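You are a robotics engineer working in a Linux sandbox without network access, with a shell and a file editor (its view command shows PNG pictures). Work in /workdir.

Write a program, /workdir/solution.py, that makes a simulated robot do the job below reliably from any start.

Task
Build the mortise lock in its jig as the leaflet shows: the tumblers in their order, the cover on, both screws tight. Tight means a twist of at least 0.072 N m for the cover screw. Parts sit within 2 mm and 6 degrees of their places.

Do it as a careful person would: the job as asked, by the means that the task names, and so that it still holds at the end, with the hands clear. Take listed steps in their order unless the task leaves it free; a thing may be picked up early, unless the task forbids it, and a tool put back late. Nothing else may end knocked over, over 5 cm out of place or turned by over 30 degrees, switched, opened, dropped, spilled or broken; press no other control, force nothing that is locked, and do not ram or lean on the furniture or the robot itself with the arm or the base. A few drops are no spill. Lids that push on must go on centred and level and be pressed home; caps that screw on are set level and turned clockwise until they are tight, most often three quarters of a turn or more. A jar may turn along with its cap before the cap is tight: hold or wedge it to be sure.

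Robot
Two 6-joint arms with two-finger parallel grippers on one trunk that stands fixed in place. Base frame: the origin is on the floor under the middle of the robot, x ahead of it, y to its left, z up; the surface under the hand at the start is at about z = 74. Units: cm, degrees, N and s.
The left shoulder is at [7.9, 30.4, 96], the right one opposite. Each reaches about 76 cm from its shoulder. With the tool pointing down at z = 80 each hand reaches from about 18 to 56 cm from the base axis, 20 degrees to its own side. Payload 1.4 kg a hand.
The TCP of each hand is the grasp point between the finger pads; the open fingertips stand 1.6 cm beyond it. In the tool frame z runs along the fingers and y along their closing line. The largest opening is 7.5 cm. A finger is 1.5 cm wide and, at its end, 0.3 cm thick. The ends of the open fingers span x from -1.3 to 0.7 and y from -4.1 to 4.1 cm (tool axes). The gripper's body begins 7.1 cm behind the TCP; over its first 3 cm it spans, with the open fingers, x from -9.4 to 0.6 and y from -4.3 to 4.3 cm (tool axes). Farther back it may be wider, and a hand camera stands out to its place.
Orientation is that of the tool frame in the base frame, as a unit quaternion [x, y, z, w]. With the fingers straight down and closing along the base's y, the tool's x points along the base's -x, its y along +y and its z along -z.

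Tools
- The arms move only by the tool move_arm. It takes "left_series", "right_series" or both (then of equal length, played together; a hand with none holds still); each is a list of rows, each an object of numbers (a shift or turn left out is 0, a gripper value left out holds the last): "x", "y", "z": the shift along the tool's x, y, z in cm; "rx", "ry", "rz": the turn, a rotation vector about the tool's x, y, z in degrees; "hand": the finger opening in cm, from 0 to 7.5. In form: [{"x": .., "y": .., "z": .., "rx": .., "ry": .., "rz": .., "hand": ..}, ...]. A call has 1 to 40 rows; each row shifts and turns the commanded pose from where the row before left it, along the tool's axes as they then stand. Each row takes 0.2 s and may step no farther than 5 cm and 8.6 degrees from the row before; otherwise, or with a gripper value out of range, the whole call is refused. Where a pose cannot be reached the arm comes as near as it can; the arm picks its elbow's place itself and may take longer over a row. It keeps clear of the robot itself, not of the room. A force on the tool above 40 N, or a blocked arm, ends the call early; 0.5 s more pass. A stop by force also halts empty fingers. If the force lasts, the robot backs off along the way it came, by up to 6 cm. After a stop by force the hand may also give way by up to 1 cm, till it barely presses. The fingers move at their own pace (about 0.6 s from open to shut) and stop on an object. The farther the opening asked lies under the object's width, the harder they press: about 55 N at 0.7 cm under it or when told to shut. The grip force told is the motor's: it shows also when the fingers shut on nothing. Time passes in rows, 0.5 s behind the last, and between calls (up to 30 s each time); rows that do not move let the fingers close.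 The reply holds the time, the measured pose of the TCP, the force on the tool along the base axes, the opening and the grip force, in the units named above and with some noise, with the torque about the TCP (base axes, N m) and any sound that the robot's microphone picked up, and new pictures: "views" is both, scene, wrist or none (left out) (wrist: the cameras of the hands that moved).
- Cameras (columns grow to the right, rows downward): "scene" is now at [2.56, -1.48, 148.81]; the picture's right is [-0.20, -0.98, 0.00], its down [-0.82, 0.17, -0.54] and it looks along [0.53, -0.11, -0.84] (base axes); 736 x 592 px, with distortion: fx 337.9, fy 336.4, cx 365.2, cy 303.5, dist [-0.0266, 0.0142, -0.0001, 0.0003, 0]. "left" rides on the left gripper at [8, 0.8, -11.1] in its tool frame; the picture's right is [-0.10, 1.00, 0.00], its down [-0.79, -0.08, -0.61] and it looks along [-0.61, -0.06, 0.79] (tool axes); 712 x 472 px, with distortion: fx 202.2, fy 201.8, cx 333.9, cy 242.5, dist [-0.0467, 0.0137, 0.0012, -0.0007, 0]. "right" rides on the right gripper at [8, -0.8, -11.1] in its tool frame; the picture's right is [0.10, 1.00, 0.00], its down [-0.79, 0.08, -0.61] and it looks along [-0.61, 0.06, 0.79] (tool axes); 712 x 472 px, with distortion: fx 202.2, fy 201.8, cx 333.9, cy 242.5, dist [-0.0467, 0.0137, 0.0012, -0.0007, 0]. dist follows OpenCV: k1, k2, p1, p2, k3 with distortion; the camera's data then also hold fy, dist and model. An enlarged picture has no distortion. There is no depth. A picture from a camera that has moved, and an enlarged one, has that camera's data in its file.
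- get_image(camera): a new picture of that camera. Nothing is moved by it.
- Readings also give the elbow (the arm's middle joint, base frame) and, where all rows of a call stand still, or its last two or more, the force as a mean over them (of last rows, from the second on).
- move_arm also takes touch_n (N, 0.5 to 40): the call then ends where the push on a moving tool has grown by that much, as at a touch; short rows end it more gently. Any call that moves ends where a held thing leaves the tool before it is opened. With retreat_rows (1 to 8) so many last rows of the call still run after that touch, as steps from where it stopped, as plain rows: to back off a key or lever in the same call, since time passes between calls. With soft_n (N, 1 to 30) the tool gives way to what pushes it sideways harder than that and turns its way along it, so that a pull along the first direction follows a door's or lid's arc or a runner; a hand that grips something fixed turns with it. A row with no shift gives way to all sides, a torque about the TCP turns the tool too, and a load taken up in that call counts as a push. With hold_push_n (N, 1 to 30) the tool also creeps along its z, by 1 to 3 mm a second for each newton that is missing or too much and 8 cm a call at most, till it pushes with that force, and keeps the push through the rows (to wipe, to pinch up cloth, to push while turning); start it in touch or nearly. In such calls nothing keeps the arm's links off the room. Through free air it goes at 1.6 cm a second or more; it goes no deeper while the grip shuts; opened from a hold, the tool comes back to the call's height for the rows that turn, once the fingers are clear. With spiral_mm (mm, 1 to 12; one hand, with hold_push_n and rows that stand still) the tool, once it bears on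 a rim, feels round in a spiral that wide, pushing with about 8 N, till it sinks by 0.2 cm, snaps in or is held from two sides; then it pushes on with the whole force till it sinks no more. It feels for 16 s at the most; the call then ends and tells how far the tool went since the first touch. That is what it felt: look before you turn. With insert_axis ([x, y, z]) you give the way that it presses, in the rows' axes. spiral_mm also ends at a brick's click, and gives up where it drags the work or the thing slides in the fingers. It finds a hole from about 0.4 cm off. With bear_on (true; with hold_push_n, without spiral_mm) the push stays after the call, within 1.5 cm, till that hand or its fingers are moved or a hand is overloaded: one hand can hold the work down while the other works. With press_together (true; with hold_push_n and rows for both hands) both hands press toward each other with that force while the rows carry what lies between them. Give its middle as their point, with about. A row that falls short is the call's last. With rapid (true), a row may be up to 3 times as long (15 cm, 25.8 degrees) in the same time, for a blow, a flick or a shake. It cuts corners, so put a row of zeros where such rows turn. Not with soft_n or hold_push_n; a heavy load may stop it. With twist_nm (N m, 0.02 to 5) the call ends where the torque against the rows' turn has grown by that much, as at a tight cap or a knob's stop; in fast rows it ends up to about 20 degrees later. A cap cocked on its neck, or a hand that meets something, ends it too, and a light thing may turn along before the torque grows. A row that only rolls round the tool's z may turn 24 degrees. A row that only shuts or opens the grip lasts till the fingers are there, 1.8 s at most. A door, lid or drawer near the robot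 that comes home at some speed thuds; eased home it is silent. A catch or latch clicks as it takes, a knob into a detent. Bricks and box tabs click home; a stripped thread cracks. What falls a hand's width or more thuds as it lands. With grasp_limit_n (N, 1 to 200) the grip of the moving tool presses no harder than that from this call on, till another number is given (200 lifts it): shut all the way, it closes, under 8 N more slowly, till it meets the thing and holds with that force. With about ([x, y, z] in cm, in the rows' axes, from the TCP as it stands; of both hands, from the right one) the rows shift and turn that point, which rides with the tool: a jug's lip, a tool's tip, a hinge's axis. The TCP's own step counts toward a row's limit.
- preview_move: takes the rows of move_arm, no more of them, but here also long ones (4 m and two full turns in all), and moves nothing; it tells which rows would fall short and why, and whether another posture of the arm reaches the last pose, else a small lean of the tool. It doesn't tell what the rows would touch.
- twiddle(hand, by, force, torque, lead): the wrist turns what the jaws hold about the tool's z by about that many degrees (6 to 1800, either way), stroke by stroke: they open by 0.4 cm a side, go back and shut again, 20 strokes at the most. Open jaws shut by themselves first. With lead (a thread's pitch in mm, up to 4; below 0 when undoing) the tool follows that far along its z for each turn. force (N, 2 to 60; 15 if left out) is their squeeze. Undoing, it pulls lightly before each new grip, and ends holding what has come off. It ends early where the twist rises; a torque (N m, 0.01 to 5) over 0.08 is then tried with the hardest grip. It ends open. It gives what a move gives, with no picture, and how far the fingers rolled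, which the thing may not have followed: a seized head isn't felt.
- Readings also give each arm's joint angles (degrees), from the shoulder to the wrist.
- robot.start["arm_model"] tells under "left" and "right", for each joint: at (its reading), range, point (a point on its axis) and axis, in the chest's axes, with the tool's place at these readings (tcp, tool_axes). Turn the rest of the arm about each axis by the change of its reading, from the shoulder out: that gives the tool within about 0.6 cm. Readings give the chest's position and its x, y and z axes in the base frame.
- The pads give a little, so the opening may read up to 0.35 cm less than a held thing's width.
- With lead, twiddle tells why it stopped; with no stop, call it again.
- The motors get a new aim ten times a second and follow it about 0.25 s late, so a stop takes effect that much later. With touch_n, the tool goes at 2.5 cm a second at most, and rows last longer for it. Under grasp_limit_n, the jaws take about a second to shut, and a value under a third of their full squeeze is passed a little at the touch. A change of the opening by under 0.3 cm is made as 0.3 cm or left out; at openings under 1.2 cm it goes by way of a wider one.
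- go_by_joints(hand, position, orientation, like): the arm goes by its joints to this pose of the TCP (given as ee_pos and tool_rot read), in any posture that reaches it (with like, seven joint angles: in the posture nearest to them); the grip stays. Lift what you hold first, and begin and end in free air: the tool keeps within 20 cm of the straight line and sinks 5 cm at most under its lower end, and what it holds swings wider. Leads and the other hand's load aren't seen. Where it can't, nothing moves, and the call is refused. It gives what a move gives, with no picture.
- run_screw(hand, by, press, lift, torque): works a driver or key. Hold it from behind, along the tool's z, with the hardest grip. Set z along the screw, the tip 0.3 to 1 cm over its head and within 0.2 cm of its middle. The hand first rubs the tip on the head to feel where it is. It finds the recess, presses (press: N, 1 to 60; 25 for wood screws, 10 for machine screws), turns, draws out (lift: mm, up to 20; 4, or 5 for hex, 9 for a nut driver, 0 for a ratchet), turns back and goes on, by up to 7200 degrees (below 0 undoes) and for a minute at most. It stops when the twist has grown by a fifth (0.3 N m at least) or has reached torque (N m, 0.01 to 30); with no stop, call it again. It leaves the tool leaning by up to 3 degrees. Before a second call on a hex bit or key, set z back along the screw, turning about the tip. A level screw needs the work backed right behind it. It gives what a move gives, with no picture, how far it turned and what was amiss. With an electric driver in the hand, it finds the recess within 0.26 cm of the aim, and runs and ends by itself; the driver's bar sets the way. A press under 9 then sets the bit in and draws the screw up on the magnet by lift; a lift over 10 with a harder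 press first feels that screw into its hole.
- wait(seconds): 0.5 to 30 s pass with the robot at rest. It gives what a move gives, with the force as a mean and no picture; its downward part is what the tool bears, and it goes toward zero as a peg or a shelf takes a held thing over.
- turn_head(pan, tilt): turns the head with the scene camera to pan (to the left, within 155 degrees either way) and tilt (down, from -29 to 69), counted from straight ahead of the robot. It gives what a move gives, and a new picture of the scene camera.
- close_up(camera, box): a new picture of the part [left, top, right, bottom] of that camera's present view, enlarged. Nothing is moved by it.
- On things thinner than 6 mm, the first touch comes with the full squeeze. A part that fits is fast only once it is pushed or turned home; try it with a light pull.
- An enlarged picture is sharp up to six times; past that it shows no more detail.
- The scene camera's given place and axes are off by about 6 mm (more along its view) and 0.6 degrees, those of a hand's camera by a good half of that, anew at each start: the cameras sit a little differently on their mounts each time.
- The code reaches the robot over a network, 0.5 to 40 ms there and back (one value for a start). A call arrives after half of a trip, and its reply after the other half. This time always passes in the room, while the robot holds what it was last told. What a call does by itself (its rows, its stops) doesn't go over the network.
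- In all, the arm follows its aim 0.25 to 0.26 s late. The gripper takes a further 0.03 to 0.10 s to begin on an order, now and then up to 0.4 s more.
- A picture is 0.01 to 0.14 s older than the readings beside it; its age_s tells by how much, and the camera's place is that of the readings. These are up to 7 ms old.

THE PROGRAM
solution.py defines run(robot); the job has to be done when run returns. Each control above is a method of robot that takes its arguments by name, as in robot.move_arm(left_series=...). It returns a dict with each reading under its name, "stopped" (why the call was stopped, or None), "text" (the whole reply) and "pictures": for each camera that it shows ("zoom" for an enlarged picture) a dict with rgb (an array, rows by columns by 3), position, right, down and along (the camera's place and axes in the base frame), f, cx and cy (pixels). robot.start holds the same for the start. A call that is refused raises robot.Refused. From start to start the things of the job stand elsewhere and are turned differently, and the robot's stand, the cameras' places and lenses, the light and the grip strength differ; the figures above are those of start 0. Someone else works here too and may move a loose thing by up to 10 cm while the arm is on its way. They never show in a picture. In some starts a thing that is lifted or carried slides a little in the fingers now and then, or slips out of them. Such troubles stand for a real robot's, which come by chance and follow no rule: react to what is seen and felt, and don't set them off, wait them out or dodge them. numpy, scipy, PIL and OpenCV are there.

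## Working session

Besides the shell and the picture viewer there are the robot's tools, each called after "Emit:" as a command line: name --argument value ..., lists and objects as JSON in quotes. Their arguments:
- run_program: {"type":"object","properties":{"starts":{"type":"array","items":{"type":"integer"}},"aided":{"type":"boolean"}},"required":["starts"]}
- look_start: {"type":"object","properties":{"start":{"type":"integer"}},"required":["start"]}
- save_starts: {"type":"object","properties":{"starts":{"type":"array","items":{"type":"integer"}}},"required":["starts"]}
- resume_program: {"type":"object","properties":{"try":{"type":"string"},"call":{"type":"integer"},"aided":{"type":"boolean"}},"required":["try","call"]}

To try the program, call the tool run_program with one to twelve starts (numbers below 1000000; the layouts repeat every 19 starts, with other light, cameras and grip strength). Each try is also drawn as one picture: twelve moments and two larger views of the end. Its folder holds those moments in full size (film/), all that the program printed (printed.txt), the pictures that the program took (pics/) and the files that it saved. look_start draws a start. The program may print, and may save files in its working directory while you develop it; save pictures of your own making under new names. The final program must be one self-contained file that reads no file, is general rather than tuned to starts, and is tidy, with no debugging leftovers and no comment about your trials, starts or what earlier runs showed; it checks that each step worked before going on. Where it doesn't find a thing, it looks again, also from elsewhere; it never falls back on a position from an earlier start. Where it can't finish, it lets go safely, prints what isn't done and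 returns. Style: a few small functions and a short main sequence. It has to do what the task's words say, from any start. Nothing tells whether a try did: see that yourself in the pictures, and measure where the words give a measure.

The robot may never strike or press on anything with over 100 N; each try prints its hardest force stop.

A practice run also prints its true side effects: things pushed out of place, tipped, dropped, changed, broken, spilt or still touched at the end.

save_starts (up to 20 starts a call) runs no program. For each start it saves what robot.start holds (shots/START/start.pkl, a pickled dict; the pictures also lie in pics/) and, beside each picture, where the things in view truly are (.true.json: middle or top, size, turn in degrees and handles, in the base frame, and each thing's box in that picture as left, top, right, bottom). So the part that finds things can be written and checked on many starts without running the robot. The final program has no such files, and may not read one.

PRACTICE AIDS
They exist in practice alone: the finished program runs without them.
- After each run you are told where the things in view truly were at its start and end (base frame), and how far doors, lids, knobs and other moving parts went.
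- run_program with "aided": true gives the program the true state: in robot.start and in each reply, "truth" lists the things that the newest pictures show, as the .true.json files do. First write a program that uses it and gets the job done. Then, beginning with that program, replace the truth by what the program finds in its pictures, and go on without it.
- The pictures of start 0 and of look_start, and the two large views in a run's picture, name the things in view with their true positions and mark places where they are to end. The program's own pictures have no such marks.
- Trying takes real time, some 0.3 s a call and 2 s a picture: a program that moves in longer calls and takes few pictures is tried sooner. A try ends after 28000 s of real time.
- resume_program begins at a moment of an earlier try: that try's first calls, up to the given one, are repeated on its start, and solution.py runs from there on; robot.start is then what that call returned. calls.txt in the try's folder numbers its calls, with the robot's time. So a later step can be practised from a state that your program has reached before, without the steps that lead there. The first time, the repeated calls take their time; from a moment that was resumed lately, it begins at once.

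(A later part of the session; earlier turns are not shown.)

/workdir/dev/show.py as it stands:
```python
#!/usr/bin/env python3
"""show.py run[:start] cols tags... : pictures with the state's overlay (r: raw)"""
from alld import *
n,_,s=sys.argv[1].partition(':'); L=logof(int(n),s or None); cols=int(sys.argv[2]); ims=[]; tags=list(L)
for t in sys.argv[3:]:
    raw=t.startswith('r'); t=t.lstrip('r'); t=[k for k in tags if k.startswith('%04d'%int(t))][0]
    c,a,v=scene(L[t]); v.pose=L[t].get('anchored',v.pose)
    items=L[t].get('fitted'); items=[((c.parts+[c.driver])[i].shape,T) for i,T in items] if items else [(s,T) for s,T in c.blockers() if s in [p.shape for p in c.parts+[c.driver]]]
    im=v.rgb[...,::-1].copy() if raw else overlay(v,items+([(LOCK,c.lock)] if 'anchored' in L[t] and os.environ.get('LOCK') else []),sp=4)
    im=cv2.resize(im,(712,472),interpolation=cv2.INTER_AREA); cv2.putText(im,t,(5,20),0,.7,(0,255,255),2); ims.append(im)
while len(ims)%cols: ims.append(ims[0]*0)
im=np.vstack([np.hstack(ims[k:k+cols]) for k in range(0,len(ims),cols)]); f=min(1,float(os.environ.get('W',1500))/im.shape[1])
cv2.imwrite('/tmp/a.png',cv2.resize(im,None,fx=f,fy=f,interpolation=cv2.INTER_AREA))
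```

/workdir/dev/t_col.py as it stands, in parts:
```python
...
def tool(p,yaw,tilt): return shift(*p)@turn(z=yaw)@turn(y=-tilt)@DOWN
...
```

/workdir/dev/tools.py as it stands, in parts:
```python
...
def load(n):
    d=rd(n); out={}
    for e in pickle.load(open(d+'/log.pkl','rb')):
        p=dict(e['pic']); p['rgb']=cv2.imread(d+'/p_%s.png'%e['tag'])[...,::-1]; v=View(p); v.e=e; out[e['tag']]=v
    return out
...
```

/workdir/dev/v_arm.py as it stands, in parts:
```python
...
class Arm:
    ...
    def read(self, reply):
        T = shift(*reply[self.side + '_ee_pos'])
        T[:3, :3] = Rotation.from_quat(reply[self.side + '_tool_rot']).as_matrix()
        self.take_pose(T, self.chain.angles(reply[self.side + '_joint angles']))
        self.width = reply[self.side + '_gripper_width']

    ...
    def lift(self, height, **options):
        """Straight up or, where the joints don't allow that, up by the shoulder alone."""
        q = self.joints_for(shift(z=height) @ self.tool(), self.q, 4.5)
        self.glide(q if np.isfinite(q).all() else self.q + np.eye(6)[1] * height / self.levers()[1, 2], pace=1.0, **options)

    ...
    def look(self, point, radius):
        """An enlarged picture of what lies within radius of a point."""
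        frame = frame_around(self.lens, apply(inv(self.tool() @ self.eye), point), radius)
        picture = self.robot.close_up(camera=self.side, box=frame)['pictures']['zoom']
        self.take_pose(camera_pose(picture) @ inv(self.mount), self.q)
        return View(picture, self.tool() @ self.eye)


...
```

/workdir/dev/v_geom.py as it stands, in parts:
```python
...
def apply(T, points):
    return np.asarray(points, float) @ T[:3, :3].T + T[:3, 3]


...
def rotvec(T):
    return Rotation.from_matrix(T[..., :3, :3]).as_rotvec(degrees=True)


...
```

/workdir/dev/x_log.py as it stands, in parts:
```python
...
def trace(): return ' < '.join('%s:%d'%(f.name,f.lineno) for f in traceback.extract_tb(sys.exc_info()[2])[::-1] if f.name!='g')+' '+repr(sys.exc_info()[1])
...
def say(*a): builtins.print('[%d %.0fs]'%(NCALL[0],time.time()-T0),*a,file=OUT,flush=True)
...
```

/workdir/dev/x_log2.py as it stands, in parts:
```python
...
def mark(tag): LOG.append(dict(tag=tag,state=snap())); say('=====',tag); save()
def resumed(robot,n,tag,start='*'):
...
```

View /tmp/a.png

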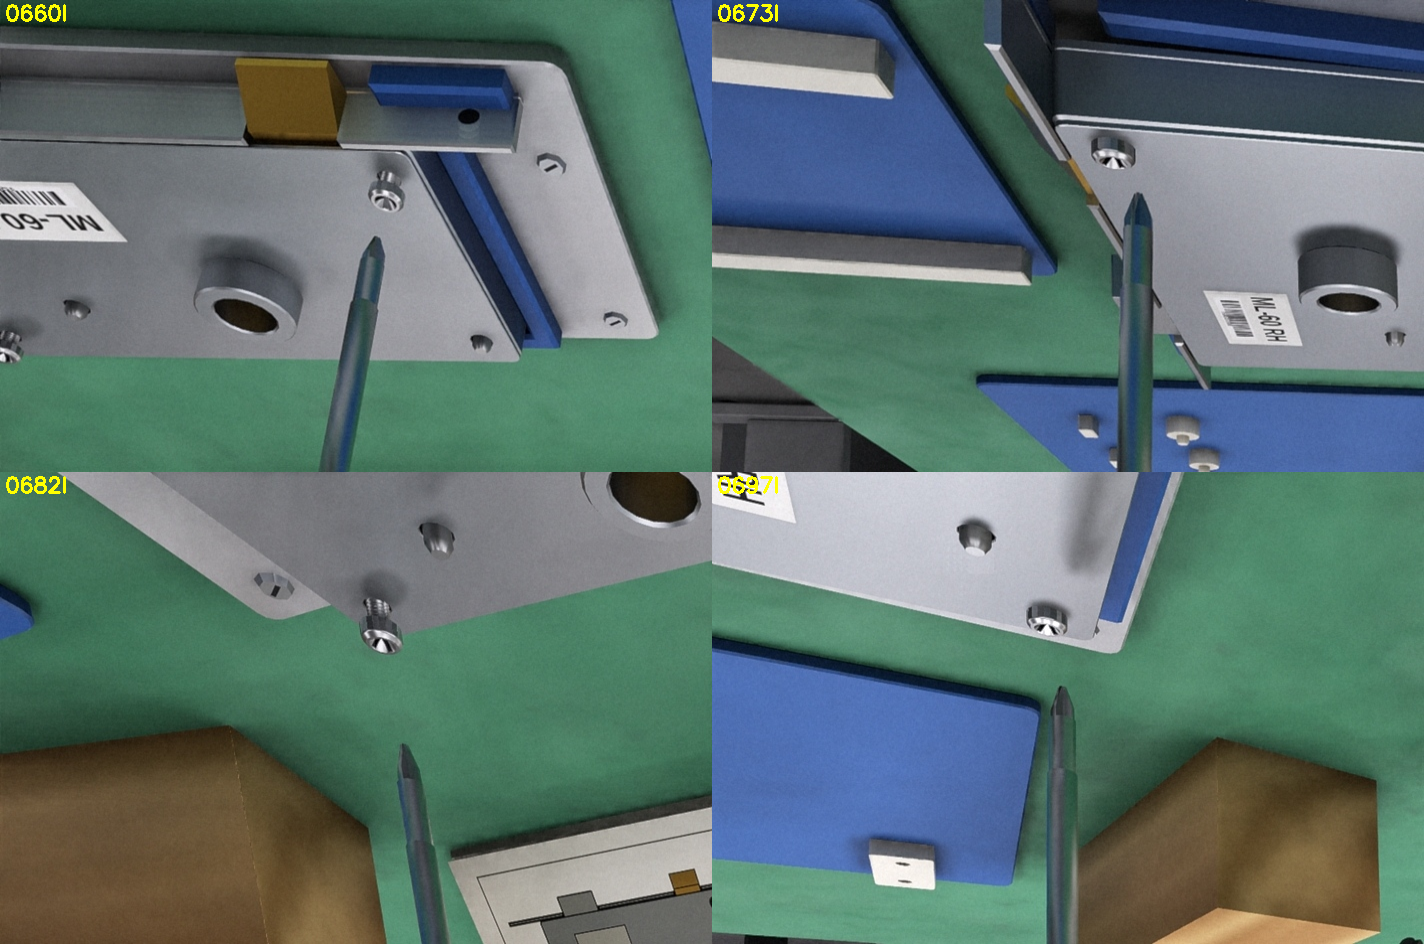

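```bash
cd /workdir/dev; sed -n '660,672p' ../runs/056_start118/calls.txt | cut -c1-400; ls ../runs/056_start118/; python3 - <<'E'
import pickle
L=pickle.load(open('/workdir/runs/056_start118/log.pkl','rb'))
print(type(L), len(L)); print(list(L)[:20] if isinstance(L,dict) else L[:2])
E
cat x_log.py | head -80
```

```text
660 1219.2 s close_up
661 1223.0 s move_arm
662 1225.0 s move_arm
663 1227.5 s move_arm
664 1230.4 s move_arm
665 1233.3 s move_arm
666 1234.8 s move_arm
667 1236.2 s move_arm
668 1236.2 s close_up
669 1238.4 s move_arm
670 1240.4 s move_arm
671 1240.4 s close_up
672 1248.6 s move_arm
calls.txt
film.png
log.pkl
log.txt
p_0013top.jpg
p_0015l.jpg
p_0016l.jpg
p_0018l.jpg
p_0020l.jpg
p_0022l.jpg
p_0024l.jpg
p_0027l.jpg
p_0029l.jpg
p_0032r.jpg
p_0033r.jpg
p_0035r.jpg
p_0037r.jpg
p_0039r.jpg
p_0041r.jpg
p_0043r.jpg
p_0045r.jpg
p_0047r.jpg
p_0054r.jpg
p_0057r.jpg
p_0058l.jpg
p_0060r.jpg
p_0061l.jpg
p_0065r.jpg
p_0066l.jpg
p_0068r.jpg
p_0069l.jpg
p_0071r.jpg
p_0072l.jpg
p_0074r.jpg
p_0075l.jpg
p_0077r.jpg
p_0078l.jpg
p_0082r.jpg
p_0083l.jpg
p_0085r.jpg
p_0093r.jpg
p_0101r.jpg
p_0107r.jpg
p_0111r.jpg
p_0112l.jpg
p_0116r.jpg
p_0117l.jpg
p_0127r.jpg
p_0128l.jpg
p_0132r.jpg
p_0133l.jpg
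p_0136l.jpg
p_0146l.jpg
p_0148l.jpg
p_0156l.jpg
p_0160l.jpg
p_0161r.jpg
p_0165l.jpg
p_0166r.jpg
p_0175l.jpg
p_0176r.jpg
p_0178l.jpg
p_0179r.jpg
p_0183l.jpg
p_0184r.jpg
p_0186l.jpg
p_0188l.jpg
p_0196l.jpg
p_0200l.jpg
p_0201r.jpg
p_0206l.jpg
p_0207r.jpg
p_0213l.jpg
p_0214r.jpg
p_0218l.jpg
p_0219r.jpg
p_0222r.jpg
p_0225l.jpg
p_0233l.jpg
p_0241l.jpg
p_0249l.jpg
p_0252l.jpg
p_0253r.jpg
p_0256l.jpg
p_0257r.jpg
p_0262l.jpg
p_0263r.jpg
p_0267l.jpg
p_0268r.jpg
p_0270l.jpg
p_0279l.jpg
p_0283l.jpg
p_0284r.jpg
p_0290l.jpg
p_0291r.jpg
p_0298l.jpg
p_0299r.jpg
p_0301l.jpg
p_0302r.jpg
p_0304l.jpg
p_0305r.jpg
p_0307l.jpg
p_0308r.jpg
p_0310l.jpg
p_0311r.jpg
p_0315l.jpg
p_0316r.jpg
p_0321l.jpg
p_0322r.jpg
p_0325r.jpg
p_0333r.jpg
p_0336r.jpg
p_0337l.jpg
p_0341r.jpg
p_0342l.jpg
p_0350r.jpg
p_0351l.jpg
p_0355r.jpg
p_0356l.jpg
p_0358r.jpg
p_0365r.jpg
p_0373r.jpg
p_0381r.jpg
p_0384r.jpg
p_0385l.jpg
p_0390r.jpg
p_0391l.jpg
p_0395r.jpg
p_0396l.jpg
p_0398r.jpg
p_0399l.jpg
p_0403r.jpg
p_0404l.jpg
p_0406r.jpg
p_0413r.jpg
p_0418r.jpg
p_0419l.jpg
p_0423r.jpg
p_0424l.jpg
p_0427r.jpg
p_0428l.jpg
p_0432r.jpg
p_0433l.jpg
p_0435r.jpg
p_0442r.jpg
p_0444r.jpg
p_0445l.jpg
p_0449r.jpg
p_0450l.jpg
p_0456r.jpg
p_0457l.jpg
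p_0461r.jpg
p_0462l.jpg
p_0464r.jpg
p_0472r.jpg
p_0474r.jpg
p_0475l.jpg
p_0479r.jpg
p_0480l.jpg
p_0490r.jpg
p_0491l.jpg
p_0495r.jpg
p_0496l.jpg
p_0498r.jpg
p_0506r.jpg
p_0522top.jpg
p_0524r.jpg
p_0532r.jpg
p_0535l.jpg
p_0539l.jpg
p_0541l.jpg
p_0545l.jpg
p_0558top.jpg
p_0560r.jpg
p_0568r.jpg
p_0571r.jpg
p_0572l.jpg
p_0578r.jpg
p_0579l.jpg
p_0584r.jpg
p_0585l.jpg
p_0589r.jpg
p_0590l.jpg
p_0592r.jpg
p_0602r.jpg
p_0611r.jpg
p_0619r.jpg
p_0622r.jpg
p_0623l.jpg
p_0626r.jpg
p_0627l.jpg
p_0631r.jpg
p_0632l.jpg
p_0636r.jpg
p_0637l.jpg
p_0639r.jpg
p_0641r.jpg
p_0650r.jpg
p_0654r.jpg
p_0658l.jpg
p_0660l.jpg
p_0668r.jpg
p_0671l.jpg
p_0673l.jpg
p_0677r.jpg
p_0680l.jpg
p_0682l.jpg
p_0691r.jpg
p_0694l.jpg
p_0696l.jpg
p_0697l.jpg
p_0700r.jpg
printed.txt
solution.py
start.pkl
<class 'list'> 225
[{'tag': '0013top', 'f': np.float64(1042.1599999999999), 'centre': array([ 935.9, 1395.8]), 'pose': array([[-6.12323400e-17, -1.00000000e+00,  7.49879891e-33,
         2.30000000e+00],
       [-1.00000000e+00,  6.12323400e-17,  1.22464680e-16,
        -8.50000000e-01],
       [-1.22464680e-16,  0.00000000e+00, -1.00000000e+00,
         1.48440000e+02],
       [ 0.00000000e+00,  0.00000000e+00,  0.00000000e+00,
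         1.00000000e+00]]), 'state': {'lock': None, 'leaflet': None, 'rack': None, 'rests': [], 'parts': [(None, False), (None, False), (None, False), (None, False), (None, False), (None, False), (None, False), (None, False), (None, False), (None, False), (None, False), (None, False), (None, False), (None, False), (None, False)], 'arms': [{'q': array([79.91547385, -0.22826759, 95.13945878, 79.75586963, 89.54313575,
        0.33726841]), 'command': array([80.15834636, -1.18067892, 95.06041806, 79.83754941, 89.74275321,
        0.18005987]), 'width': 7.5, 'errors': array([0.  , 0.  , 0.  , 0.  , 0.  , 0.  , 0.  , 0.08, 0.03, 0.45, 0.2 ,
       0.  , 0.  , 0.  , 0.  , 0.  , 0.  , 0.  , 0.  , 0.  , 0.  ]), 'eye': array([[-9.96005909e-02, -7.88389198e-01, -6.07060289e-01,
         8.00260068e+00],
       [ 9.95026952e-01, -7.82769049e-02, -6.15961985e-02,
         8.26012994e-01],
       [ 1.04297698e-03, -6.10176367e-01,  7.92264926e-01,
        -1.11107060e+01],
       [ 0.00000000e+00,  0.00000000e+00,  0.00000000e+00,
         1.00000000e+00]]), 'fixes': [], 'load': []}, {'q': array([-8.02732221e+01, -5.78337268e-01,  9.53449038e+01,  8.00717015e+01,
        9.06029484e+01,  2.59263880e-02]), 'command': array([-80.5232221 ,  -1.47833727,  95.14490384,  80.22170148,
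        90.80294841,  -0.12407361]), 'width': 7.5, 'errors': array([0.  , 0.  , 0.  , 0.  , 0.  , 0.  , 0.  , 0.08, 0.03, 0.45, 0.2 ,
       0.  , 0.  , 0.  , 0.  , 0.  , 0.  , 0.  , 0.  , 0.  , 0.  ]), 'eye': array([[ 9.72169947e-02, -7.87721705e-01, -6.08311903e-01,
         8.10939116e+00],
       [ 9.95261748e-01,  7.58969257e-02,  6.07758951e-02,
        -7.55235820e-01],
       [-1.70548845e-03, -6.11338018e-01,  7.91367752e-01,
        -1.10727872e+01],
       [ 0.00000000e+00,  0.00000000e+00,  0.00000000e+00,
         1.00000000e+00]]), 'fixes': [], 'load': []}], 'calls': 13}}, {'tag': '0015l', 'f': 707.9, 'centre': array([358.6, 261.2]), 'pose': array([[ 5.70069658e-01,  2.87347827e-01,  7.69708913e-01,
         3.78554004e+01],
       [ 8.20641982e-01, -2.44289250e-01, -5.16594134e-01,
         3.65752885e+00],
       [ 3.95894109e-02,  9.26150090e-01, -3.75071580e-01,
         9.90375352e+01],
       [ 0.00000000e+00,  0.00000000e+00,  0.00000000e+00,
         1.00000000e+00]]), 'state': {'lock': array([[ 9.99998279e-01,  8.20502446e-04,  1.66370679e-03,
         5.04286331e+01],
       [-8.19920143e-04,  9.99999602e-01, -3.50655182e-04,
        -4.21144896e+00],
       [-1.66399385e-03,  3.49290472e-04,  9.99998555e-01,
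         7.50366490e+01],
       [ 0.00000000e+00,  0.00000000e+00,  0.00000000e+00,
         1.00000000e+00]]), 'leaflet': array([[ 9.99967818e-01,  8.02257526e-03, -2.01796622e-05,
         7.05493726e+01],
       [-8.02257518e-03,  9.99967819e-01,  3.80240993e-06,
        -2.52724389e+00],
       [ 2.02095180e-05, -3.64039471e-06,  1.00000000e+00,
         7.39525618e+01],
       [ 0.00000000e+00,  0.00000000e+00,  0.00000000e+00,
         1.00000000e+00]]), 'rack': array([[ 9.84653087e-01,  1.74523000e-01,  1.44241717e-04,
         6.31302304e+01],
       [-1.74522960e-01,  9.84653071e-01, -2.55192861e-04,
        -2.92673056e+01],
       [-1.86565073e-04,  2.26102947e-04,  9.99999957e-01,
         8.09970769e+01],
       [ 0.00000000e+00,  0.00000000e+00,  0.00000000e+00,
         1.00000000e+00]]), 'rests': [array([[39.18143087, 25.84827666, 74.5       ],
       [39.18143087, 25.84827666, 75.6       ],
       [39.18143087, 23.45885469, 74.5       ],
       [39.18143087, 23.45885469, 75.6       ],
       [36.86228602, 23.45885469, 74.5       ],
       [36.86228602, 23.45885469, 75.6       ],
       [36.86228602, 25.84827666, 74.5       ],
       [36.86228602, 25.84827666, 75.6       ]]), array([[ 41.14919014,  -9.14972749,  74.5       ],
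       [ 41.14919014,  -9.14972749,  75.6       ],
       [ 41.14919014, -10.27416136,  74.5       ],
       [ 41.14919014, -10.27416136,  75.6       ],
       [ 32.1537192 , -10.27416136,  74.5       ],
       [ 32.1537192 , -10.27416136,  75.6       ],
       [ 32.1537192 ,  -9.14972749,  74.5       ],
       [ 32.1537192 ,  -9.14972749,  75.6       ]]), array([[41.14919014,  1.81350273, 74.5       ],
       [41.14919014,  1.81350273, 75.6       ],
       [41.14919014,  0.75934597, 74.5       ],
       [41.14919014,  0.75934597, 75.6       ],
       [40.65725033,  0.75934597, 74.5       ],
       [40.65725033,  0.75934597, 75.6       ],
       [40.65725033,  1.81350273, 74.5       ],
       [40.65725033,  1.81350273, 75.6       ]]), array([[48.80939587, 19.87472173, 74.5       ],
       [48.80939587, 19.87472173, 75.6       ],
       [48.80939587, 19.59361326, 74.5       ],
       [48.80939587, 19.59361326, 75.6       ],
       [46.8416366 , 19.59361326, 74.5       ],
       [46.8416366 , 19.59361326, 75.6       ],
       [46.8416366 , 19.87472173, 74.5       ],
       [46.8416366 , 19.87472173, 75.6       ]]), array([[ 52.03536174, -39.99355793,  74.5       ],
       [ 52.03536174, -39.99355793,  75.6       ],
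       [ 52.13176973, -45.10340434,  74.5       ],
       [ 52.13176973, -45.10340434,  75.6       ],
       [ 49.65438984, -45.15014137,  74.5       ],
       [ 49.65438984, -45.15014137,  75.6       ],
       [ 49.55798185, -40.04029495,  74.5       ],
       [ 49.55798185, -40.04029495,  75.6       ]])], 'parts': [(array([[ 7.54747901e-01,  6.55887942e-01,  1.29078800e-02,
         3.20923863e+01],
       [-6.55973447e-01,  7.54775361e-01,  3.60435524e-03,
        -3.10690507e+01],
       [-7.37849663e-03, -1.11876061e-02,  9.99910194e-01,
         7.42539168e+01],
       [ 0.00000000e+00,  0.00000000e+00,  0.00000000e+00,
         1.00000000e+00]]), False), (array([[-6.23498778e-01,  7.81791545e-01, -7.15918390e-03,
         4.05262103e+01],
       [-7.81675891e-01, -6.23532694e-01, -1.37761091e-02,
        -1.48306401e+01],
       [-1.52340309e-02, -2.99322575e-03,  9.99879475e-01,
         7.42006520e+01],
       [ 0.00000000e+00,  0.00000000e+00,  0.00000000e+00,
         1.00000000e+00]]), False), (array([[-6.28262732e-01, -7.77862856e-01,  1.46736864e-02,
         3.75573421e+01],
       [ 7.77987939e-01, -6.28250546e-01,  6.00147326e-03,
         4.03863236e+01],
       [ 4.55042837e-03,  1.51864530e-02,  9.99874325e-01,
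         7.41919346e+01],
       [ 0.00000000e+00,  0.00000000e+00,  0.00000000e+00,
         1.00000000e+00]]), False), (array([[-9.99861289e-01,  8.15512003e-03,  1.45222815e-02,
         4.81374939e+01],
       [-8.12257301e-03, -9.99964369e-01,  2.29875225e-03,
         2.08153042e+01],
       [ 1.45405107e-02,  2.18047510e-03,  9.99891904e-01,
         7.42311756e+01],
       [ 0.00000000e+00,  0.00000000e+00,  0.00000000e+00,
         1.00000000e+00]]), False), (array([[-1.73463195e-01,  9.84834335e-01,  3.44274957e-03,
         6.42951200e+01],
       [-9.84745486e-01, -1.73396906e-01, -1.44858824e-02,
         7.39820022e+00],
       [-1.36692322e-02, -5.90299954e-03,  9.99889147e-01,
         7.42209104e+01],
       [ 0.00000000e+00,  0.00000000e+00,  0.00000000e+00,
         1.00000000e+00]]), False), (array([[-2.84838429e-01,  9.58563015e-01,  4.90051095e-03,
         5.00962249e+01],
       [-9.58575526e-01, -2.84835636e-01, -1.27345474e-03,
         2.42831033e+01],
       [ 1.75153542e-04, -5.06023871e-03,  9.99987182e-01,
         7.42317470e+01],
       [ 0.00000000e+00,  0.00000000e+00,  0.00000000e+00,
         1.00000000e+00]]), False), (array([[-8.04523254e-01, -5.93915043e-01,  2.69355461e-03,
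         3.53949486e+01],
       [ 5.93920543e-01, -8.04507665e-01,  5.07995563e-03,
        -1.60222858e+01],
       [-8.50076737e-04,  5.68669985e-03,  9.99983469e-01,
         7.42260974e+01],
       [ 0.00000000e+00,  0.00000000e+00,  0.00000000e+00,
         1.00000000e+00]]), False), (array([[-2.35423409e-02, -9.99722590e-01, -7.08297411e-04,
         5.38091343e+01],
       [ 9.99702637e-01, -2.35373549e-02, -6.37416140e-03,
        -3.19750334e+01],
       [ 6.35572170e-03, -8.58149471e-04,  9.99979434e-01,
         7.41682749e+01],
       [ 0.00000000e+00,  0.00000000e+00,  0.00000000e+00,
         1.00000000e+00]]), False), (array([[ 9.99635174e-01, -2.39709568e-02,  1.24463499e-02,
         4.27104994e+01],
       [ 2.39611001e-02,  9.99712449e-01,  9.40473928e-04,
        -3.32740494e+01],
       [-1.24653150e-02, -6.41902583e-04,  9.99922099e-01,
         7.52380186e+01],
       [ 0.00000000e+00,  0.00000000e+00,  0.00000000e+00,
         1.00000000e+00]]), False), (array([[ 9.99329990e-01, -3.54611544e-02, -9.05971913e-03,
         4.27887322e+01],
       [ 3.55532912e-02,  9.99315526e-01,  1.02197383e-02,
        -3.87214346e+01],
       [ 8.69111427e-03, -1.05349938e-02,  9.99906735e-01,
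         7.52984586e+01],
       [ 0.00000000e+00,  0.00000000e+00,  0.00000000e+00,
         1.00000000e+00]]), False), (array([[ 9.99550754e-01, -6.26219821e-03,  2.93099695e-02,
         4.26204385e+01],
       [ 6.30227871e-03,  9.99979327e-01, -1.27528911e-03,
        -2.78453969e+01],
       [-2.93013775e-02,  1.45943579e-03,  9.99569557e-01,
         7.51846667e+01],
       [ 0.00000000e+00,  0.00000000e+00,  0.00000000e+00,
         1.00000000e+00]]), False), (array([[ 9.97759633e-01,  6.57767415e-02,  1.22120452e-02,
         3.54920909e+01],
       [-6.57538241e-02,  9.97833295e-01, -2.26917558e-03,
         1.27890975e+00],
       [-1.23348442e-02,  1.46110312e-03,  9.99922855e-01,
         7.51641902e+01],
       [ 0.00000000e+00,  0.00000000e+00,  0.00000000e+00,
         1.00000000e+00]]), False), (array([[ 6.32421042e-02, -9.27245135e-01,  3.69075732e-01,
         3.79921090e+01],
       [ 1.59291733e-01,  3.74453490e-01,  9.13460852e-01,
        -2.53355227e+01],
       [-9.85203827e-01,  1.02152667e-03,  1.71383711e-01,
         7.44336619e+01],
       [ 0.00000000e+00,  0.00000000e+00,  0.00000000e+00,
         1.00000000e+00]]), False), (array([[ 7.44474757e-02, -9.02758730e-01,  4.23655815e-01,
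         2.80801816e+01],
       [ 1.55324908e-01,  4.30147085e-01,  8.89296159e-01,
        -1.95182323e+01],
       [-9.85054184e-01, -4.01553634e-04,  1.72244281e-01,
         7.44266365e+01],
       [ 0.00000000e+00,  0.00000000e+00,  0.00000000e+00,
         1.00000000e+00]]), False), (array([[ 9.84653087e-01,  1.74523000e-01,  1.44241717e-04,
         6.31324806e+01],
       [-1.74522960e-01,  9.84653071e-01, -2.55192861e-04,
        -2.92712866e+01],
       [-1.86565073e-04,  2.26102947e-04,  9.99999957e-01,
         9.65970763e+01],
       [ 0.00000000e+00,  0.00000000e+00,  0.00000000e+00,
         1.00000000e+00]]), False)], 'arms': [{'q': array([-38.83994913,  43.07901918,  56.15224616,  49.08088551,
        85.93086798,  -8.07775475]), 'command': array([-39.09032667,  43.96041713,  55.89786072,  48.99601221,
        85.73930912,  -8.06249167]), 'width': 6.01, 'errors': array([0.  , 0.  , 0.  , 0.  , 0.  , 0.  , 0.  , 0.08, 0.03, 0.45, 0.2 ,
       0.  , 0.  , 0.  , 0.  , 0.  , 0.  , 0.  , 0.  , 0.  , 0.  ]), 'eye': array([[-9.96005909e-02, -7.88389198e-01, -6.07060289e-01,
         8.00260068e+00],
       [ 9.95026952e-01, -7.82769049e-02, -6.15961985e-02,
         8.26012994e-01],
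       [ 1.04297698e-03, -6.10176367e-01,  7.92264926e-01,
        -1.11107060e+01],
       [ 0.00000000e+00,  0.00000000e+00,  0.00000000e+00,
         1.00000000e+00]]), 'fixes': [], 'load': []}, {'q': array([-8.03152651e+01, -7.40272855e-01,  9.52699739e+01,  7.99855227e+01,
        9.06263432e+01, -1.89052939e-02]), 'command': array([-80.5232221 ,  -1.47833727,  95.14490384,  80.22170148,
        90.80294841,  -0.12407361]), 'width': 7.5, 'errors': array([0.  , 0.  , 0.  , 0.  , 0.  , 0.  , 0.  , 0.08, 0.03, 0.45, 0.2 ,
       0.  , 0.  , 0.  , 0.  , 0.  , 0.  , 0.  , 0.  , 0.  , 0.  ]), 'eye': array([[ 9.72169947e-02, -7.87721705e-01, -6.08311903e-01,
         8.10939116e+00],
       [ 9.95261748e-01,  7.58969257e-02,  6.07758951e-02,
        -7.55235820e-01],
       [-1.70548845e-03, -6.11338018e-01,  7.91367752e-01,
        -1.10727872e+01],
       [ 0.00000000e+00,  0.00000000e+00,  0.00000000e+00,
         1.00000000e+00]]), 'fixes': [], 'load': []}], 'calls': 15}, 'point': array([48.28594475, -3.32567133, 93.55764055]), 'radius': 4.5}]


import sys,pickle,time,builtins,traceback
np.set_printoptions(suppress=True,linewidth=200,precision=2)
LOG=[]; CELL=[None]; T0=time.time()
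def keep(v,tag,**k):
    LOG.append(dict(tag=tag,f=v.f,centre=v.centre,pose=v.pose,**k)); v.tag=tag
    cv2.imwrite('p_%s.jpg'%tag,v.rgb[...,::-1],[cv2.IMWRITE_JPEG_QUALITY,97])
    return v
def snap():
    c=CELL[0]
    return dict(lock=c.lock,leaflet=c.leaflet,rack=c.rack,rests=[s.corners for s,_ in c.rests],parts=[(p.pose,p.done) for p in c.parts+[c.driver]],
        arms=[dict(q=a.q,command=a.command,width=a.width,errors=a.errors,eye=a.eye,fixes=list(a.fixes),load=[([p.shape for p in c.parts+[c.driver]].index(s),h) for s,h in a.load]) for a in c.arms],calls=NCALL[0])
def restore(c,s,move=True):
    c.lock,c.leaflet,c.rack=s['lock'],s['leaflet'],s['rack']; c.rests=[(Shape(x),np.eye(4)) for x in s['rests']]
    if c.rack is not None: c.driver.pose=c.rack@c.driver.seat
    for p,(T,d) in zip(c.parts+[c.driver],s['parts']): p.pose,p.done=T,d
    for a,d in zip(c.arms,s['arms']):
        a.q,a.command,a.width,a.errors,a.eye,a.fixes=d['q'],d['command'],d['width'],d['errors'],d['eye'],d['fixes']; a.load=[((c.parts+[c.driver])[i].shape,h) for i,h in d['load']]
    if c.arms[0].fixes: c.stand=shift(*np.mean([(inv(undo)-a.chain.pose(q))[:3,3] for a in c.arms for q,undo in a.fixes],0))
NCALL=[0]
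class Counting:
    def __init__(s,r): s.r=r; s.start=r.start; s.Refused=r.Refused
    def __getattr__(s,n):
        f=getattr(s.r,n)
        def g(*a,**k):
            NCALL[0]+=1; out=f(*a,**k)
            if out.get('stopped'): say('  STOPPED',n,out['stopped'])
            return out
        return g
def trace(): return ' < '.join('%s:%d'%(f.name,f.lineno) for f in traceback.extract_tb(sys.exc_info()[2])[::-1] if f.name!='g')+' '+repr(sys.exc_info()[1])
def save():
    pickle.dump(LOG,open('log.pkl','wb'))
OUT=open('log.txt','w')
def say(*a): builtins.print('[%d %.0fs]'%(NCALL[0],time.time()-T0),*a,file=OUT,flush=True)
_look=Arm.look
def look(self,point,radius):
    return keep(_look(self,point,radius),'%04d%s'%(NCALL[0],self.side[0]),state=snap(),point=point,radius=radius)
Arm.look=look
_survey=survey
def survey(robot): return keep(_survey(robot),'%04dtop'%NCALL[0],state=snap())
_init=Cell.__init__
def init(self,robot):
    _init(self,Counting(robot)); CELL[0]=self
    pickle.dump(dict(robot.start,pictures={k:dict(p,rgb=np.zeros(p['rgb'].shape[:2]+(0,))) for k,p in robot.start['pictures'].items()}),open('start.pkl','wb'))
Cell.__init__=init
_vol=view_of_lock
def view_of_lock(cell,arm,point,radius,*a,**k):
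    before=arm.tool()@arm.eye; v,q=_vol(cell,arm,point,radius,*a,**k)
    say('lock',v.tag,'q %.2f'%q,as_six(shift(*-np.array(point))@v.pose@inv(before)@shift(*point))); LOG[-1]['anchored']=v.pose
    return v,q
_ff=find_fingers
def find_fingers(arm):
    e=arm.eye; _ff(arm); say('eye',as_six(arm.eye@inv(e)))
```

```bash
cd /workdir/dev; ./show.py 056:118 2 671 673 680 694
```

```text
(no output)
```

View /tmp/a.png

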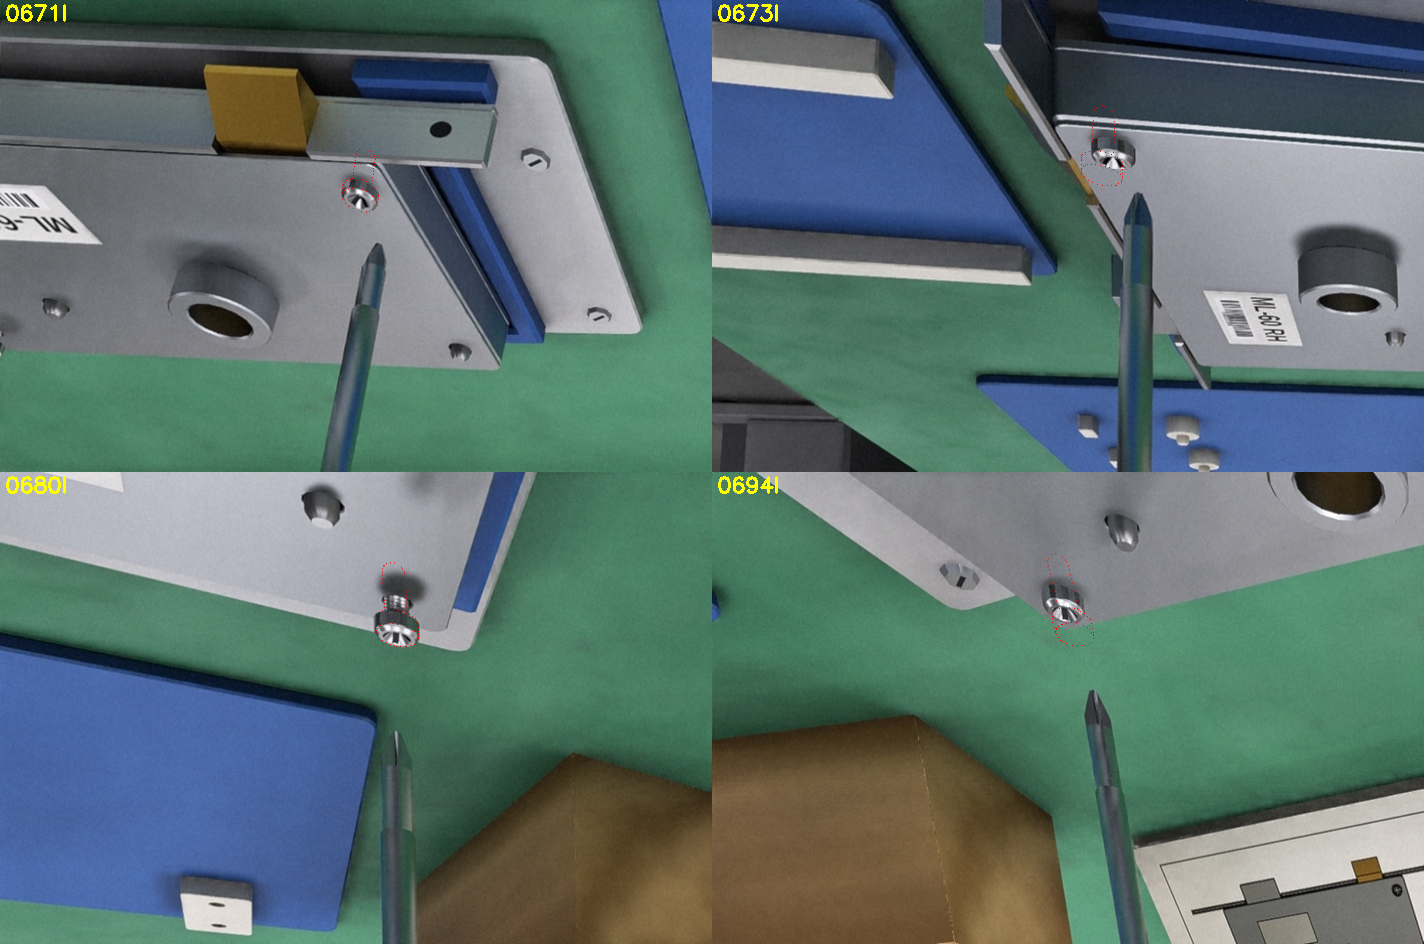

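```bash
cd /workdir/dev; cat m; cat x_log2.py; cat x30.py; ls x*.py; grep -l "restore" x*.py | tail -3
```

```text
#!/bin/bash
cd /workdir/dev; python3 mk.py v_geom v_case v_parts v_chain v_arm v_scene v_kit v_cell v_hand v_drive v_job "$@"


def traced(name,show):
    f=globals()[name]
    def g(*a,**k):
        t=time.time(); out=f(*a,**k)
        try: say(name,*show(out,*a,**k))
        except Exception as e: say(name,'??',repr(e))
        return out
    globals()[name]=g
def tilt_of(T): return np.degrees(np.arccos(np.clip(abs(T[2,2]),0,1)))
def gdesc(T):
    h=np.degrees(np.arctan2(-T[0,1],T[1,1])); return 'h%.0f t%.0f'%(h,np.degrees(np.arcsin(T[0,2]*np.cos(np.radians(h))+T[1,2]*np.sin(np.radians(h)))))
traced('choose_move',lambda o,c,p,*a,**k:[p.name,None] if o is None else [p.name,o[0].side,'w',o[2],'pick',gdesc(p.pose@o[1]),'place',gdesc(o[3]@o[1]),'e%.0f'%o[0].joints_for(o[3]@o[1])[2]])
def fitted(v,s,T):
    if s is RACK: return 'rack'
    for e in LOG[-4:]:
        if e['tag'] in [x.tag for x in v]: e['fitted']=[([p.shape for p in CELL[0].parts+[CELL[0].driver]].index(SCREW if s is SCREW_GLINT else s),T)]
    return ','.join(x.tag for x in v)
traced('refine',lambda o,v,s,T,*a,**k:[fitted(v,s,o[0]),'q %.2f'%o[1],as_six(shift(*-apply(T,s.middle))@o[0]@inv(T)@shift(*apply(T,s.middle)))])
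traced('spot',lambda o,c,a,p,*r:[p.name,o,*([p.middle,'yaw %.0f'%yaw_of(p.pose),'down',-p.pose[2,:3]] if o else [])])
traced('seated',lambda o,p,T,s,*a:[o,len(a)>2 and 'c' or '',as_six(shift(*-apply(s,p.shape.middle))@T@inv(s)@shift(*apply(s,p.shape.middle)))])
traced('post_observer',lambda o,c,a,q,m,*e:[gdesc(a.other.tool()),((a.other.tool()@a.other.eye)[:3,3]-m.mean(0)).round(),'own',((a.tool(q)@a.eye)[:3,3]-m.mean(0)).round()])
_settle=Arm.settle
def settle(self,T,*a,**k):
    seq=[]; f=self.follow
    def g(path,*b,**kk):
        r=f(path,*b,**kk); seq.append(','.join('%.0f'%x for x in ((self.tool()-T)@self.tip)[:3,3]*100)); return r
    self.follow=g
    try: r=_settle(self,T,*a,**k)
    finally: del self.follow
    say('  settle',' '.join(seq)); return r
Arm.settle=settle
_grip=Arm.grip
def grip(self,w,*a,**k):
    _grip(self,w,*a,**k); say('  grip',round(w,2),self.width,self.reply[self.side+'_gripper_force'])
Arm.grip=grip
def mark(tag): LOG.append(dict(tag=tag,state=snap())); say('=====',tag); save()
def resumed(robot,n,tag,start='*'):
    import glob
    cell=Cell.__new__(Cell); d=glob.glob('/workdir/runs/%03d_start%s'%(n,start))[0]
    class R: start=pickle.load(open(d+'/start.pkl','rb'))
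    _init(cell,R); CELL[0]=cell; cell.robot=Counting(robot); pickle.dump(R.start,open('start.pkl','wb'))
    L={e['tag']:e for e in pickle.load(open(d+'/log.pkl','rb'))}; restore(cell,L[tag]['state']); NCALL[0]=L[tag]['state']['calls']
    for a in cell.arms: a.robot=cell.robot
    e=[e for t,e in L.items() if t.endswith('top')][-1]
    cell.top=keep(View(dict(rgb=cv2.imread(d+'/p_%s.jpg'%e['tag'])[...,::-1],f=e['f'],cx=e['centre'][0],cy=e['centre'][1]),e['pose']),e['tag'],state=snap())
    return cell


def run(robot):
    cell = Cell(robot)
    try:
        persist(cell, take_stock)
        persist(cell, calibrate, cell.arms[1])
        mark('driver')
        for k in range(2):
            arm = take_driver(cell)
            say('took', gdesc(arm.tool()), arm.q)
            draw_out(cell, arm)
            say('held', as_six(arm.load[0][1]), cell.robot.wait(seconds=0.6)['right_ft_force'])
            put_driver_back(cell, arm)
            say('free', cell.robot.wait(seconds=0.6)['right_ft_force'])
    except Exception: say(trace())
    mark('end')
x11.py
x13.py
x14.py
x16.py
x17.py
x18.py
x22.py
x23.py
x25.py
x26.py
x27.py
x28.py
x29.py
x30.py
x31.py
x32.py
x33.py
x34.py
x35.py
x36.py
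x_log.py
x_log2.py
x_prof.py
x_log.py
x_log2.py
```

```bash
cd /workdir/dev; for s in 116 119 128 129 126; do echo == $s; ./lg 056_start$s xxx | grep -A400 "===== driver" | grep "drive \|screw \|lock 0" | cut -c1-150 | head -24; done
```

```text
== 116
768 lock 0768l q .73 [.28 -.35 .09 -.1 -.09 -.11]
770 lock 0770l q .76 [-.48 -.04 -.03 .45 -.26 -.21]
770 screw [-3.82 7.89 .88 -.42 .17 .02] [ -4.03 . -2.11 -.16 -116.11 -.14]
785 drive True 3 [-.11 .02 -1.17] [.32 .82 .64] [.8, -2.2, 11.6]
793 lock 0793l q .77 [-.05 .13 -.26 .37 -.25 -.22]
795 lock 0795l q .75 [.5 .17 -.08 -.14 .21 -.08]
795 screw [-3.79 7.88 .35 .47 -.19 -.03] [ -4.07 . -2.02 -.17 -115.46 -.15]
801 lock 0801l q .74 [-.32 -.19 -.1 -.25 .35 -.11]
803 lock 0803l q .75 [-.35 -.25 .1 -.27 -.08 -.55]
803 screw [3.89 -7.88 .87 -2.45 -2.87 .05] [ -4.07 . -2.03 -.17 -115.57 -.15]
813 drive True 3 [-.06 .01 -1.21] [.21 .39 .9 ] [-1.6, -1.6, 11.0]
819 lock 0819l q .70 [-.21 -.17 .16 -.04 -.11 -.18]
821 lock 0821l q .25 [.01 -.15 -.01 -1. .3 -.01]
822 lock 0822l q .76 [-.04 .39 -.12 -.15 -.4 -.3 ]
822 screw [3.79 -7.93 .31 -1.99 1.24 -.03] [ -4.1 . -2.01 -.17 -115.15 -.17]
== 119
1036 screw [-3.76 7.85 .88 -1.77 -.71 -.02] [ -3.82 -.01 -2.67 .1 -123.31 .17]
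1041 drive True 3 [-.23 . -1.26] [-.01 .69 .38] [.7, -1.8, 12.2]
1048 screw [-3.78 7.9 .35 .51 .09 .03] [ -3.82 -.01 -2.63 .06 -123.13 .13]
1056 screw [3.83 -7.88 .83 -1.59 -.21 .05] [ -3.82 -.01 -2.59 .03 -123.26 .11]
1067 drive True 3 [-.2 -.07 -1.28] [.11 .39 .8 ] [.4, -1.5, 11.4]
1074 screw [3.81 -7.9 .36 -3.13 -.23 .09] [ -3.85 -.01 -2.56 .01 -123.02 .08]
== 128
718 lock 0718l q .72 [.32 -.2 .41 -.14 -.03 .05]
720 lock 0720l q .73 [-.03 -.63 -.42 .13 -.14 -.32]
720 screw [-3.86 7.87 .88 -2.52 1.32 -.13] [ -3.13 -.01 -3.44 -.13 -135.96 -.06]
729 drive True 3 [-.19 -.11 -1.09] [-.69 .79 1.64] [-.6, .2, 12.5]
736 lock 0736l q .74 [-.06 -.1 -.03 .32 -.28 -.04]
738 lock 0738l q .77 [.09 .56 .32 -.05 -.04 -.23]
738 screw [-3.8 7.91 .34 -.05 .24 .06] [ -3.15 -.01 -3.43 -.12 -135.71 -.06]
744 lock 0744l q .78 [.07 .13 -.36 -.49 -.44 .27]
746 lock 0746l q .75 [.07 -.32 .14 -.32 -.3 -.08]
746 screw [3.8 -7.92 .85 -3.74 .17 -.08] [ -2.94 -.01 -3.49 -.11 -137.56 -.03]
759 drive True 3 [-.23 -.17 -1.11] [-.83 1.24 2.18] [-1.0, .1, 12.1]
764 lock 0764l q .75 [.01 -.1 .2 -.4 -.23 -.15]
766 lock 0766l q .73 [-.06 -.12 .12 -.28 -.31 .02]
766 screw [3.79 -7.92 .36 -4.03 .02 -.07] [ -3.09 -.01 -3.44 -.14 -136.2 -.11]
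== 129
698 lock 0698l q .72 [.26 .16 .21 .02 .02 .23]
700 lock 0700l q .79 [-.54 -.22 -.12 -.49 -.62 -.36]
700 screw [-3.79 7.92 .83 -3.14 -1.42 -.02] [ -3.8 . -2.82 .04 -122.45 .01]
705 drive True 3 [.15 -.45 -1.42] [-1.08 .22 .08] [-.1, 1.4, 9.0]
712 lock 0712l q .47 [-.13 -.46 .04 -.52 -.05 -.03]
713 lock 0713l q .62 [.23 -.59 -.71 -2.53 -.06 -.54]
715 lock 0715l q .73 [.2 .43 1. -2.3 .08 -.14]
715 screw [-3.81 7.9 .51 -3.79 -.07 . ] [ -3.99 -. -2.64 .13 -119.53 .15]
721 lock 0721l q .42 [-.37 .02 .89 .02 .18 -.26]
722 lock 0722l q .70 [-.27 -1.24 .95 -2.02 .45 -.09]
724 lock 0724l q .76 [-.1 .09 .89 -2.79 -.51 .33]
724 screw [3.83 -7.89 .84 -3.31 -.41 .07] [ -3.96 -.01 -2.71 .13 -119.96 .15]
729 drive True 3 [-.23 .06 -1.55] [-.42 1.35 .8 ] [1.2, .7, 9.2]
736 lock 0736l q .54 [-.51 . .88 .54 -1.12 -. ]
738 lock 0738l q .46 [.47 -.4 -.49 .11 1.14 .92]
739 lock 0739l q .69 [.11 -4.38 -1.17 -1.81 -3.79 1.88]
739 screw [3.82 -7.89 .3 -1.6 2.97 .09] [ -3.97 -.01 -2.69 .15 -119.78 .17]
== 126
777 lock 0777l q .71 [.36 -.16 .14 -.07 -.39 .21]
779 lock 0779l q .80 [-.13 .14 .03 .77 .41 .32]
779 screw [-3.76 7.84 .88 -3.31 -2.25 -.03] [ -2. .01 -2.47 .13 -136.06 .11]
788 drive True 3 [-.34 -.23 -1.28] [-1.06 .72 2.12] [-1.5, .2, 12.1]
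794 lock 0794l q .79 [-.03 .51 -.33 .44 .4 .25]
796 lock 0796l q .75 [-.23 .07 .3 .02 .06 -.41]
796 screw [-3.79 7.9 .35 .06 .02 .04] [ -2.01 .01 -2.49 .14 -135.95 .14]
803 lock 0803l q .78 [-.22 .19 -.2 -.5 -.23 .23]
805 lock 0805l q .80 [-.06 -.26 .09 -.19 -.33 .03]
805 screw [ 3.99 -7.82 1.02 -14.67 12.05 .09] [ -2.01 .01 -2.49 .14 -135.97 .11]
811 drive False 5 [2.02 .75 -1.01] [.7 -2.42 .8 ] [.6, 1.9, -1.5]
817 lock 0817l q .78 [.11 -.17 .16 -.29 -.52 .01]
819 lock 0819l q .78 [.09 -.14 .35 -.27 -.43 -.01]
819 screw [ 3.79 -7.86 .98 -20.19 2.03 . ] [ -2.49 .01 -2.28 .23 -129. .16]
831 drive False 5 [.77 -1.46 -2.43] [-2.49 -.05 -. ] [.5, -.3, 9.5]
838 lock 0838l q .81 [.12 .02 .16 -.42 -.27 .11]
840 lock 0840l q .77 [.16 -.08 .01 -.28 -.48 -.03]
840 screw [3.86 -7.97 .61 -.81 3.59 .01] [ -2.45 .01 -2.36 .21 -130.05 .13]
847 drive False 5 [1.42 .88 -.84] [.83 -1.54 1.5 ] [-.5, .1, 1.0]
854 lock 0854l q .79 [.08 -.12 .26 -.31 -.41 .04]
856 lock 0856l q .77 [.06 -.17 .32 -.49 -.28 .11]
856 screw [3.83 -7.89 .4 -1.02 4.36 .05] [ -2.89 . -2.21 .25 -125.02 .26]
862 drive False 5 [.15 .22 -1.28] [.03 .32 .88] [-.8, .1, 10.1]
867 lock 0867l q .78 [.07 -.15 .17 -.48 -.2 -.09]
```

```bash
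cd /workdir/dev; cat > x37.py <<'E'


def run(robot):
    cell = resumed(robot,56,'0668r','118')
    arm = cell.arms[1]
    for a in cell.arms: a.read(robot.start); a.command=a.q
    screw = cell.screws[0]; T0_=arm.tool()
    try:
        for k in range(9):
            r=cell.robot.wait(seconds=0.6)
            v=cell.arms[0].look(apply(screw.pose,(0,0,1.0)),3.0)
            say('lift',v.tag,((arm.tool()-T0_)@arm.tip)[:3,3],rotvec(arm.tool()@inv(T0_)),r['right_ft_force'],r['right_ft_torque'],r['text'][:0], [l for l in r['text'].split('\n') if 'sound' in l.lower() or 'hear' in l.lower()])
            arm.lift(0.35)
    except Exception: say(trace())
    mark('end')
E
./m x_log x_log2 x37; sed -n '663,667p' ../runs/056_start118/calls.txt
```

```text
663 1227.5 s move_arm
664 1230.4 s move_arm
665 1233.3 s move_arm
666 1234.8 s move_arm
667 1236.2 s move_arm
```

Emit:
resume_program --try "056_start118" --call 666

```text
start 118: the program ran to its end; ended at 1254 s after 27 calls; force stops 0; side effects: mortise tools power is still touched; picture: runs/057_start118/film.png
truly, at the start (base frame, cm): latch bolt middle [37.1, 40.4, 74.8], turned 39.0 degrees; bolt spring middle [48.0, 20.1, 75.1], turned -90.0 degrees; spindle follower middle [65.9, 6.4, 75.1], turned 168.0 degrees; return rocker middle [34.8, -17.8, 74.7], turned 54.0 degrees; throw cam middle [49.4, 23.6, 75.2], turned 164.0 degrees; clutch motor middle [40.6, -15.7, 74.7], turned 140.0 degrees; deadbolt middle [53.7, -31.3, 75.2], turned 1.0 degrees; brass tumbler middle [40.9, -34.2, 75.4], turned -89.0 degrees; black tumbler middle [41.0, -39.7, 75.4], turned -89.0 degrees; steel tumbler middle [40.8, -28.7, 75.4], turned -89.0 degrees; bolt switch middle [32.1, -32.0, 74.7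], turned -131.0 degrees; mortise cover middle [35.3, 0.5, 76.2], turned -94.0 degrees; cover screw middle [38.2, -25.3, 74.9], turned -108.0 degrees; cover screw middle [28.4, -19.5, 74.3], turned -172.0 degrees; bolt parts board middle [45.3, -35.6, 74.8], turned -89.0 degrees; latch parts board middle [43.5, 22.5, 74.5], turned -90.0 degrees
truly, at the end (base frame, cm): latch bolt middle [48.2, 0.8, 75.8], turned -90.0 degrees; bolt spring middle [53.7, 0.7, 75.6], turned -90.0 degrees; spindle follower middle [51.4, -2.2, 75.9], turned -89.0 degrees; return rocker middle [53.8, -5.1, 75.8], turned -91.0 degrees; clutch motor middle [47.7, -2.9, 75.7], turned -90.0 degrees; deadbolt middle [49.0, -9.6, 75.8], turned -90.0 degrees; brass tumbler middle [50.8, -9.6, 75.5], turned -90.0 degrees; black tumbler middle [50.8, -9.7, 75.8], turned -89.0 degrees; steel tumbler middle [50.8, -9.7, 76.1], turned -90.0 degrees; mortise cover middle [50.5, -5.1, 77.4], turned -90.0 degrees; cover screw middle [54.3, -12.8, 76.8], turned 177.0 degrees; cover screw middle [46.7, 2.9, 76.4], turned 29.0 degrees; electric cross screwdriver middle [46.9, 3.2, 95.9], turned -88.0 degrees; way bar (green end pushed in: it drives in; red: o middle [46.4, 3.1, 90.9], slid to 0.5 (shut -0.5, open 0.5); electric cross screwdriver shaft middle [46.8, 3.1, 85.5], turned to -2318.4 degrees (shut 0.0, open 360.0); mortise case middle [50.3, -5.0, 76.0], turned -90.0 degrees
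truly, parts that move: way bar (green end pushed in: it drives in; red: o slides from -5 (shut) to 5 (open) mm: 5 at the start, 5 to 5 on the way, 5 at the end; electric cross screwdriver shaft turns from 0 (shut) to 360 (open) degrees: 0 at the start, -2318.4 to 0 on the way, -2318.4 at the end
```

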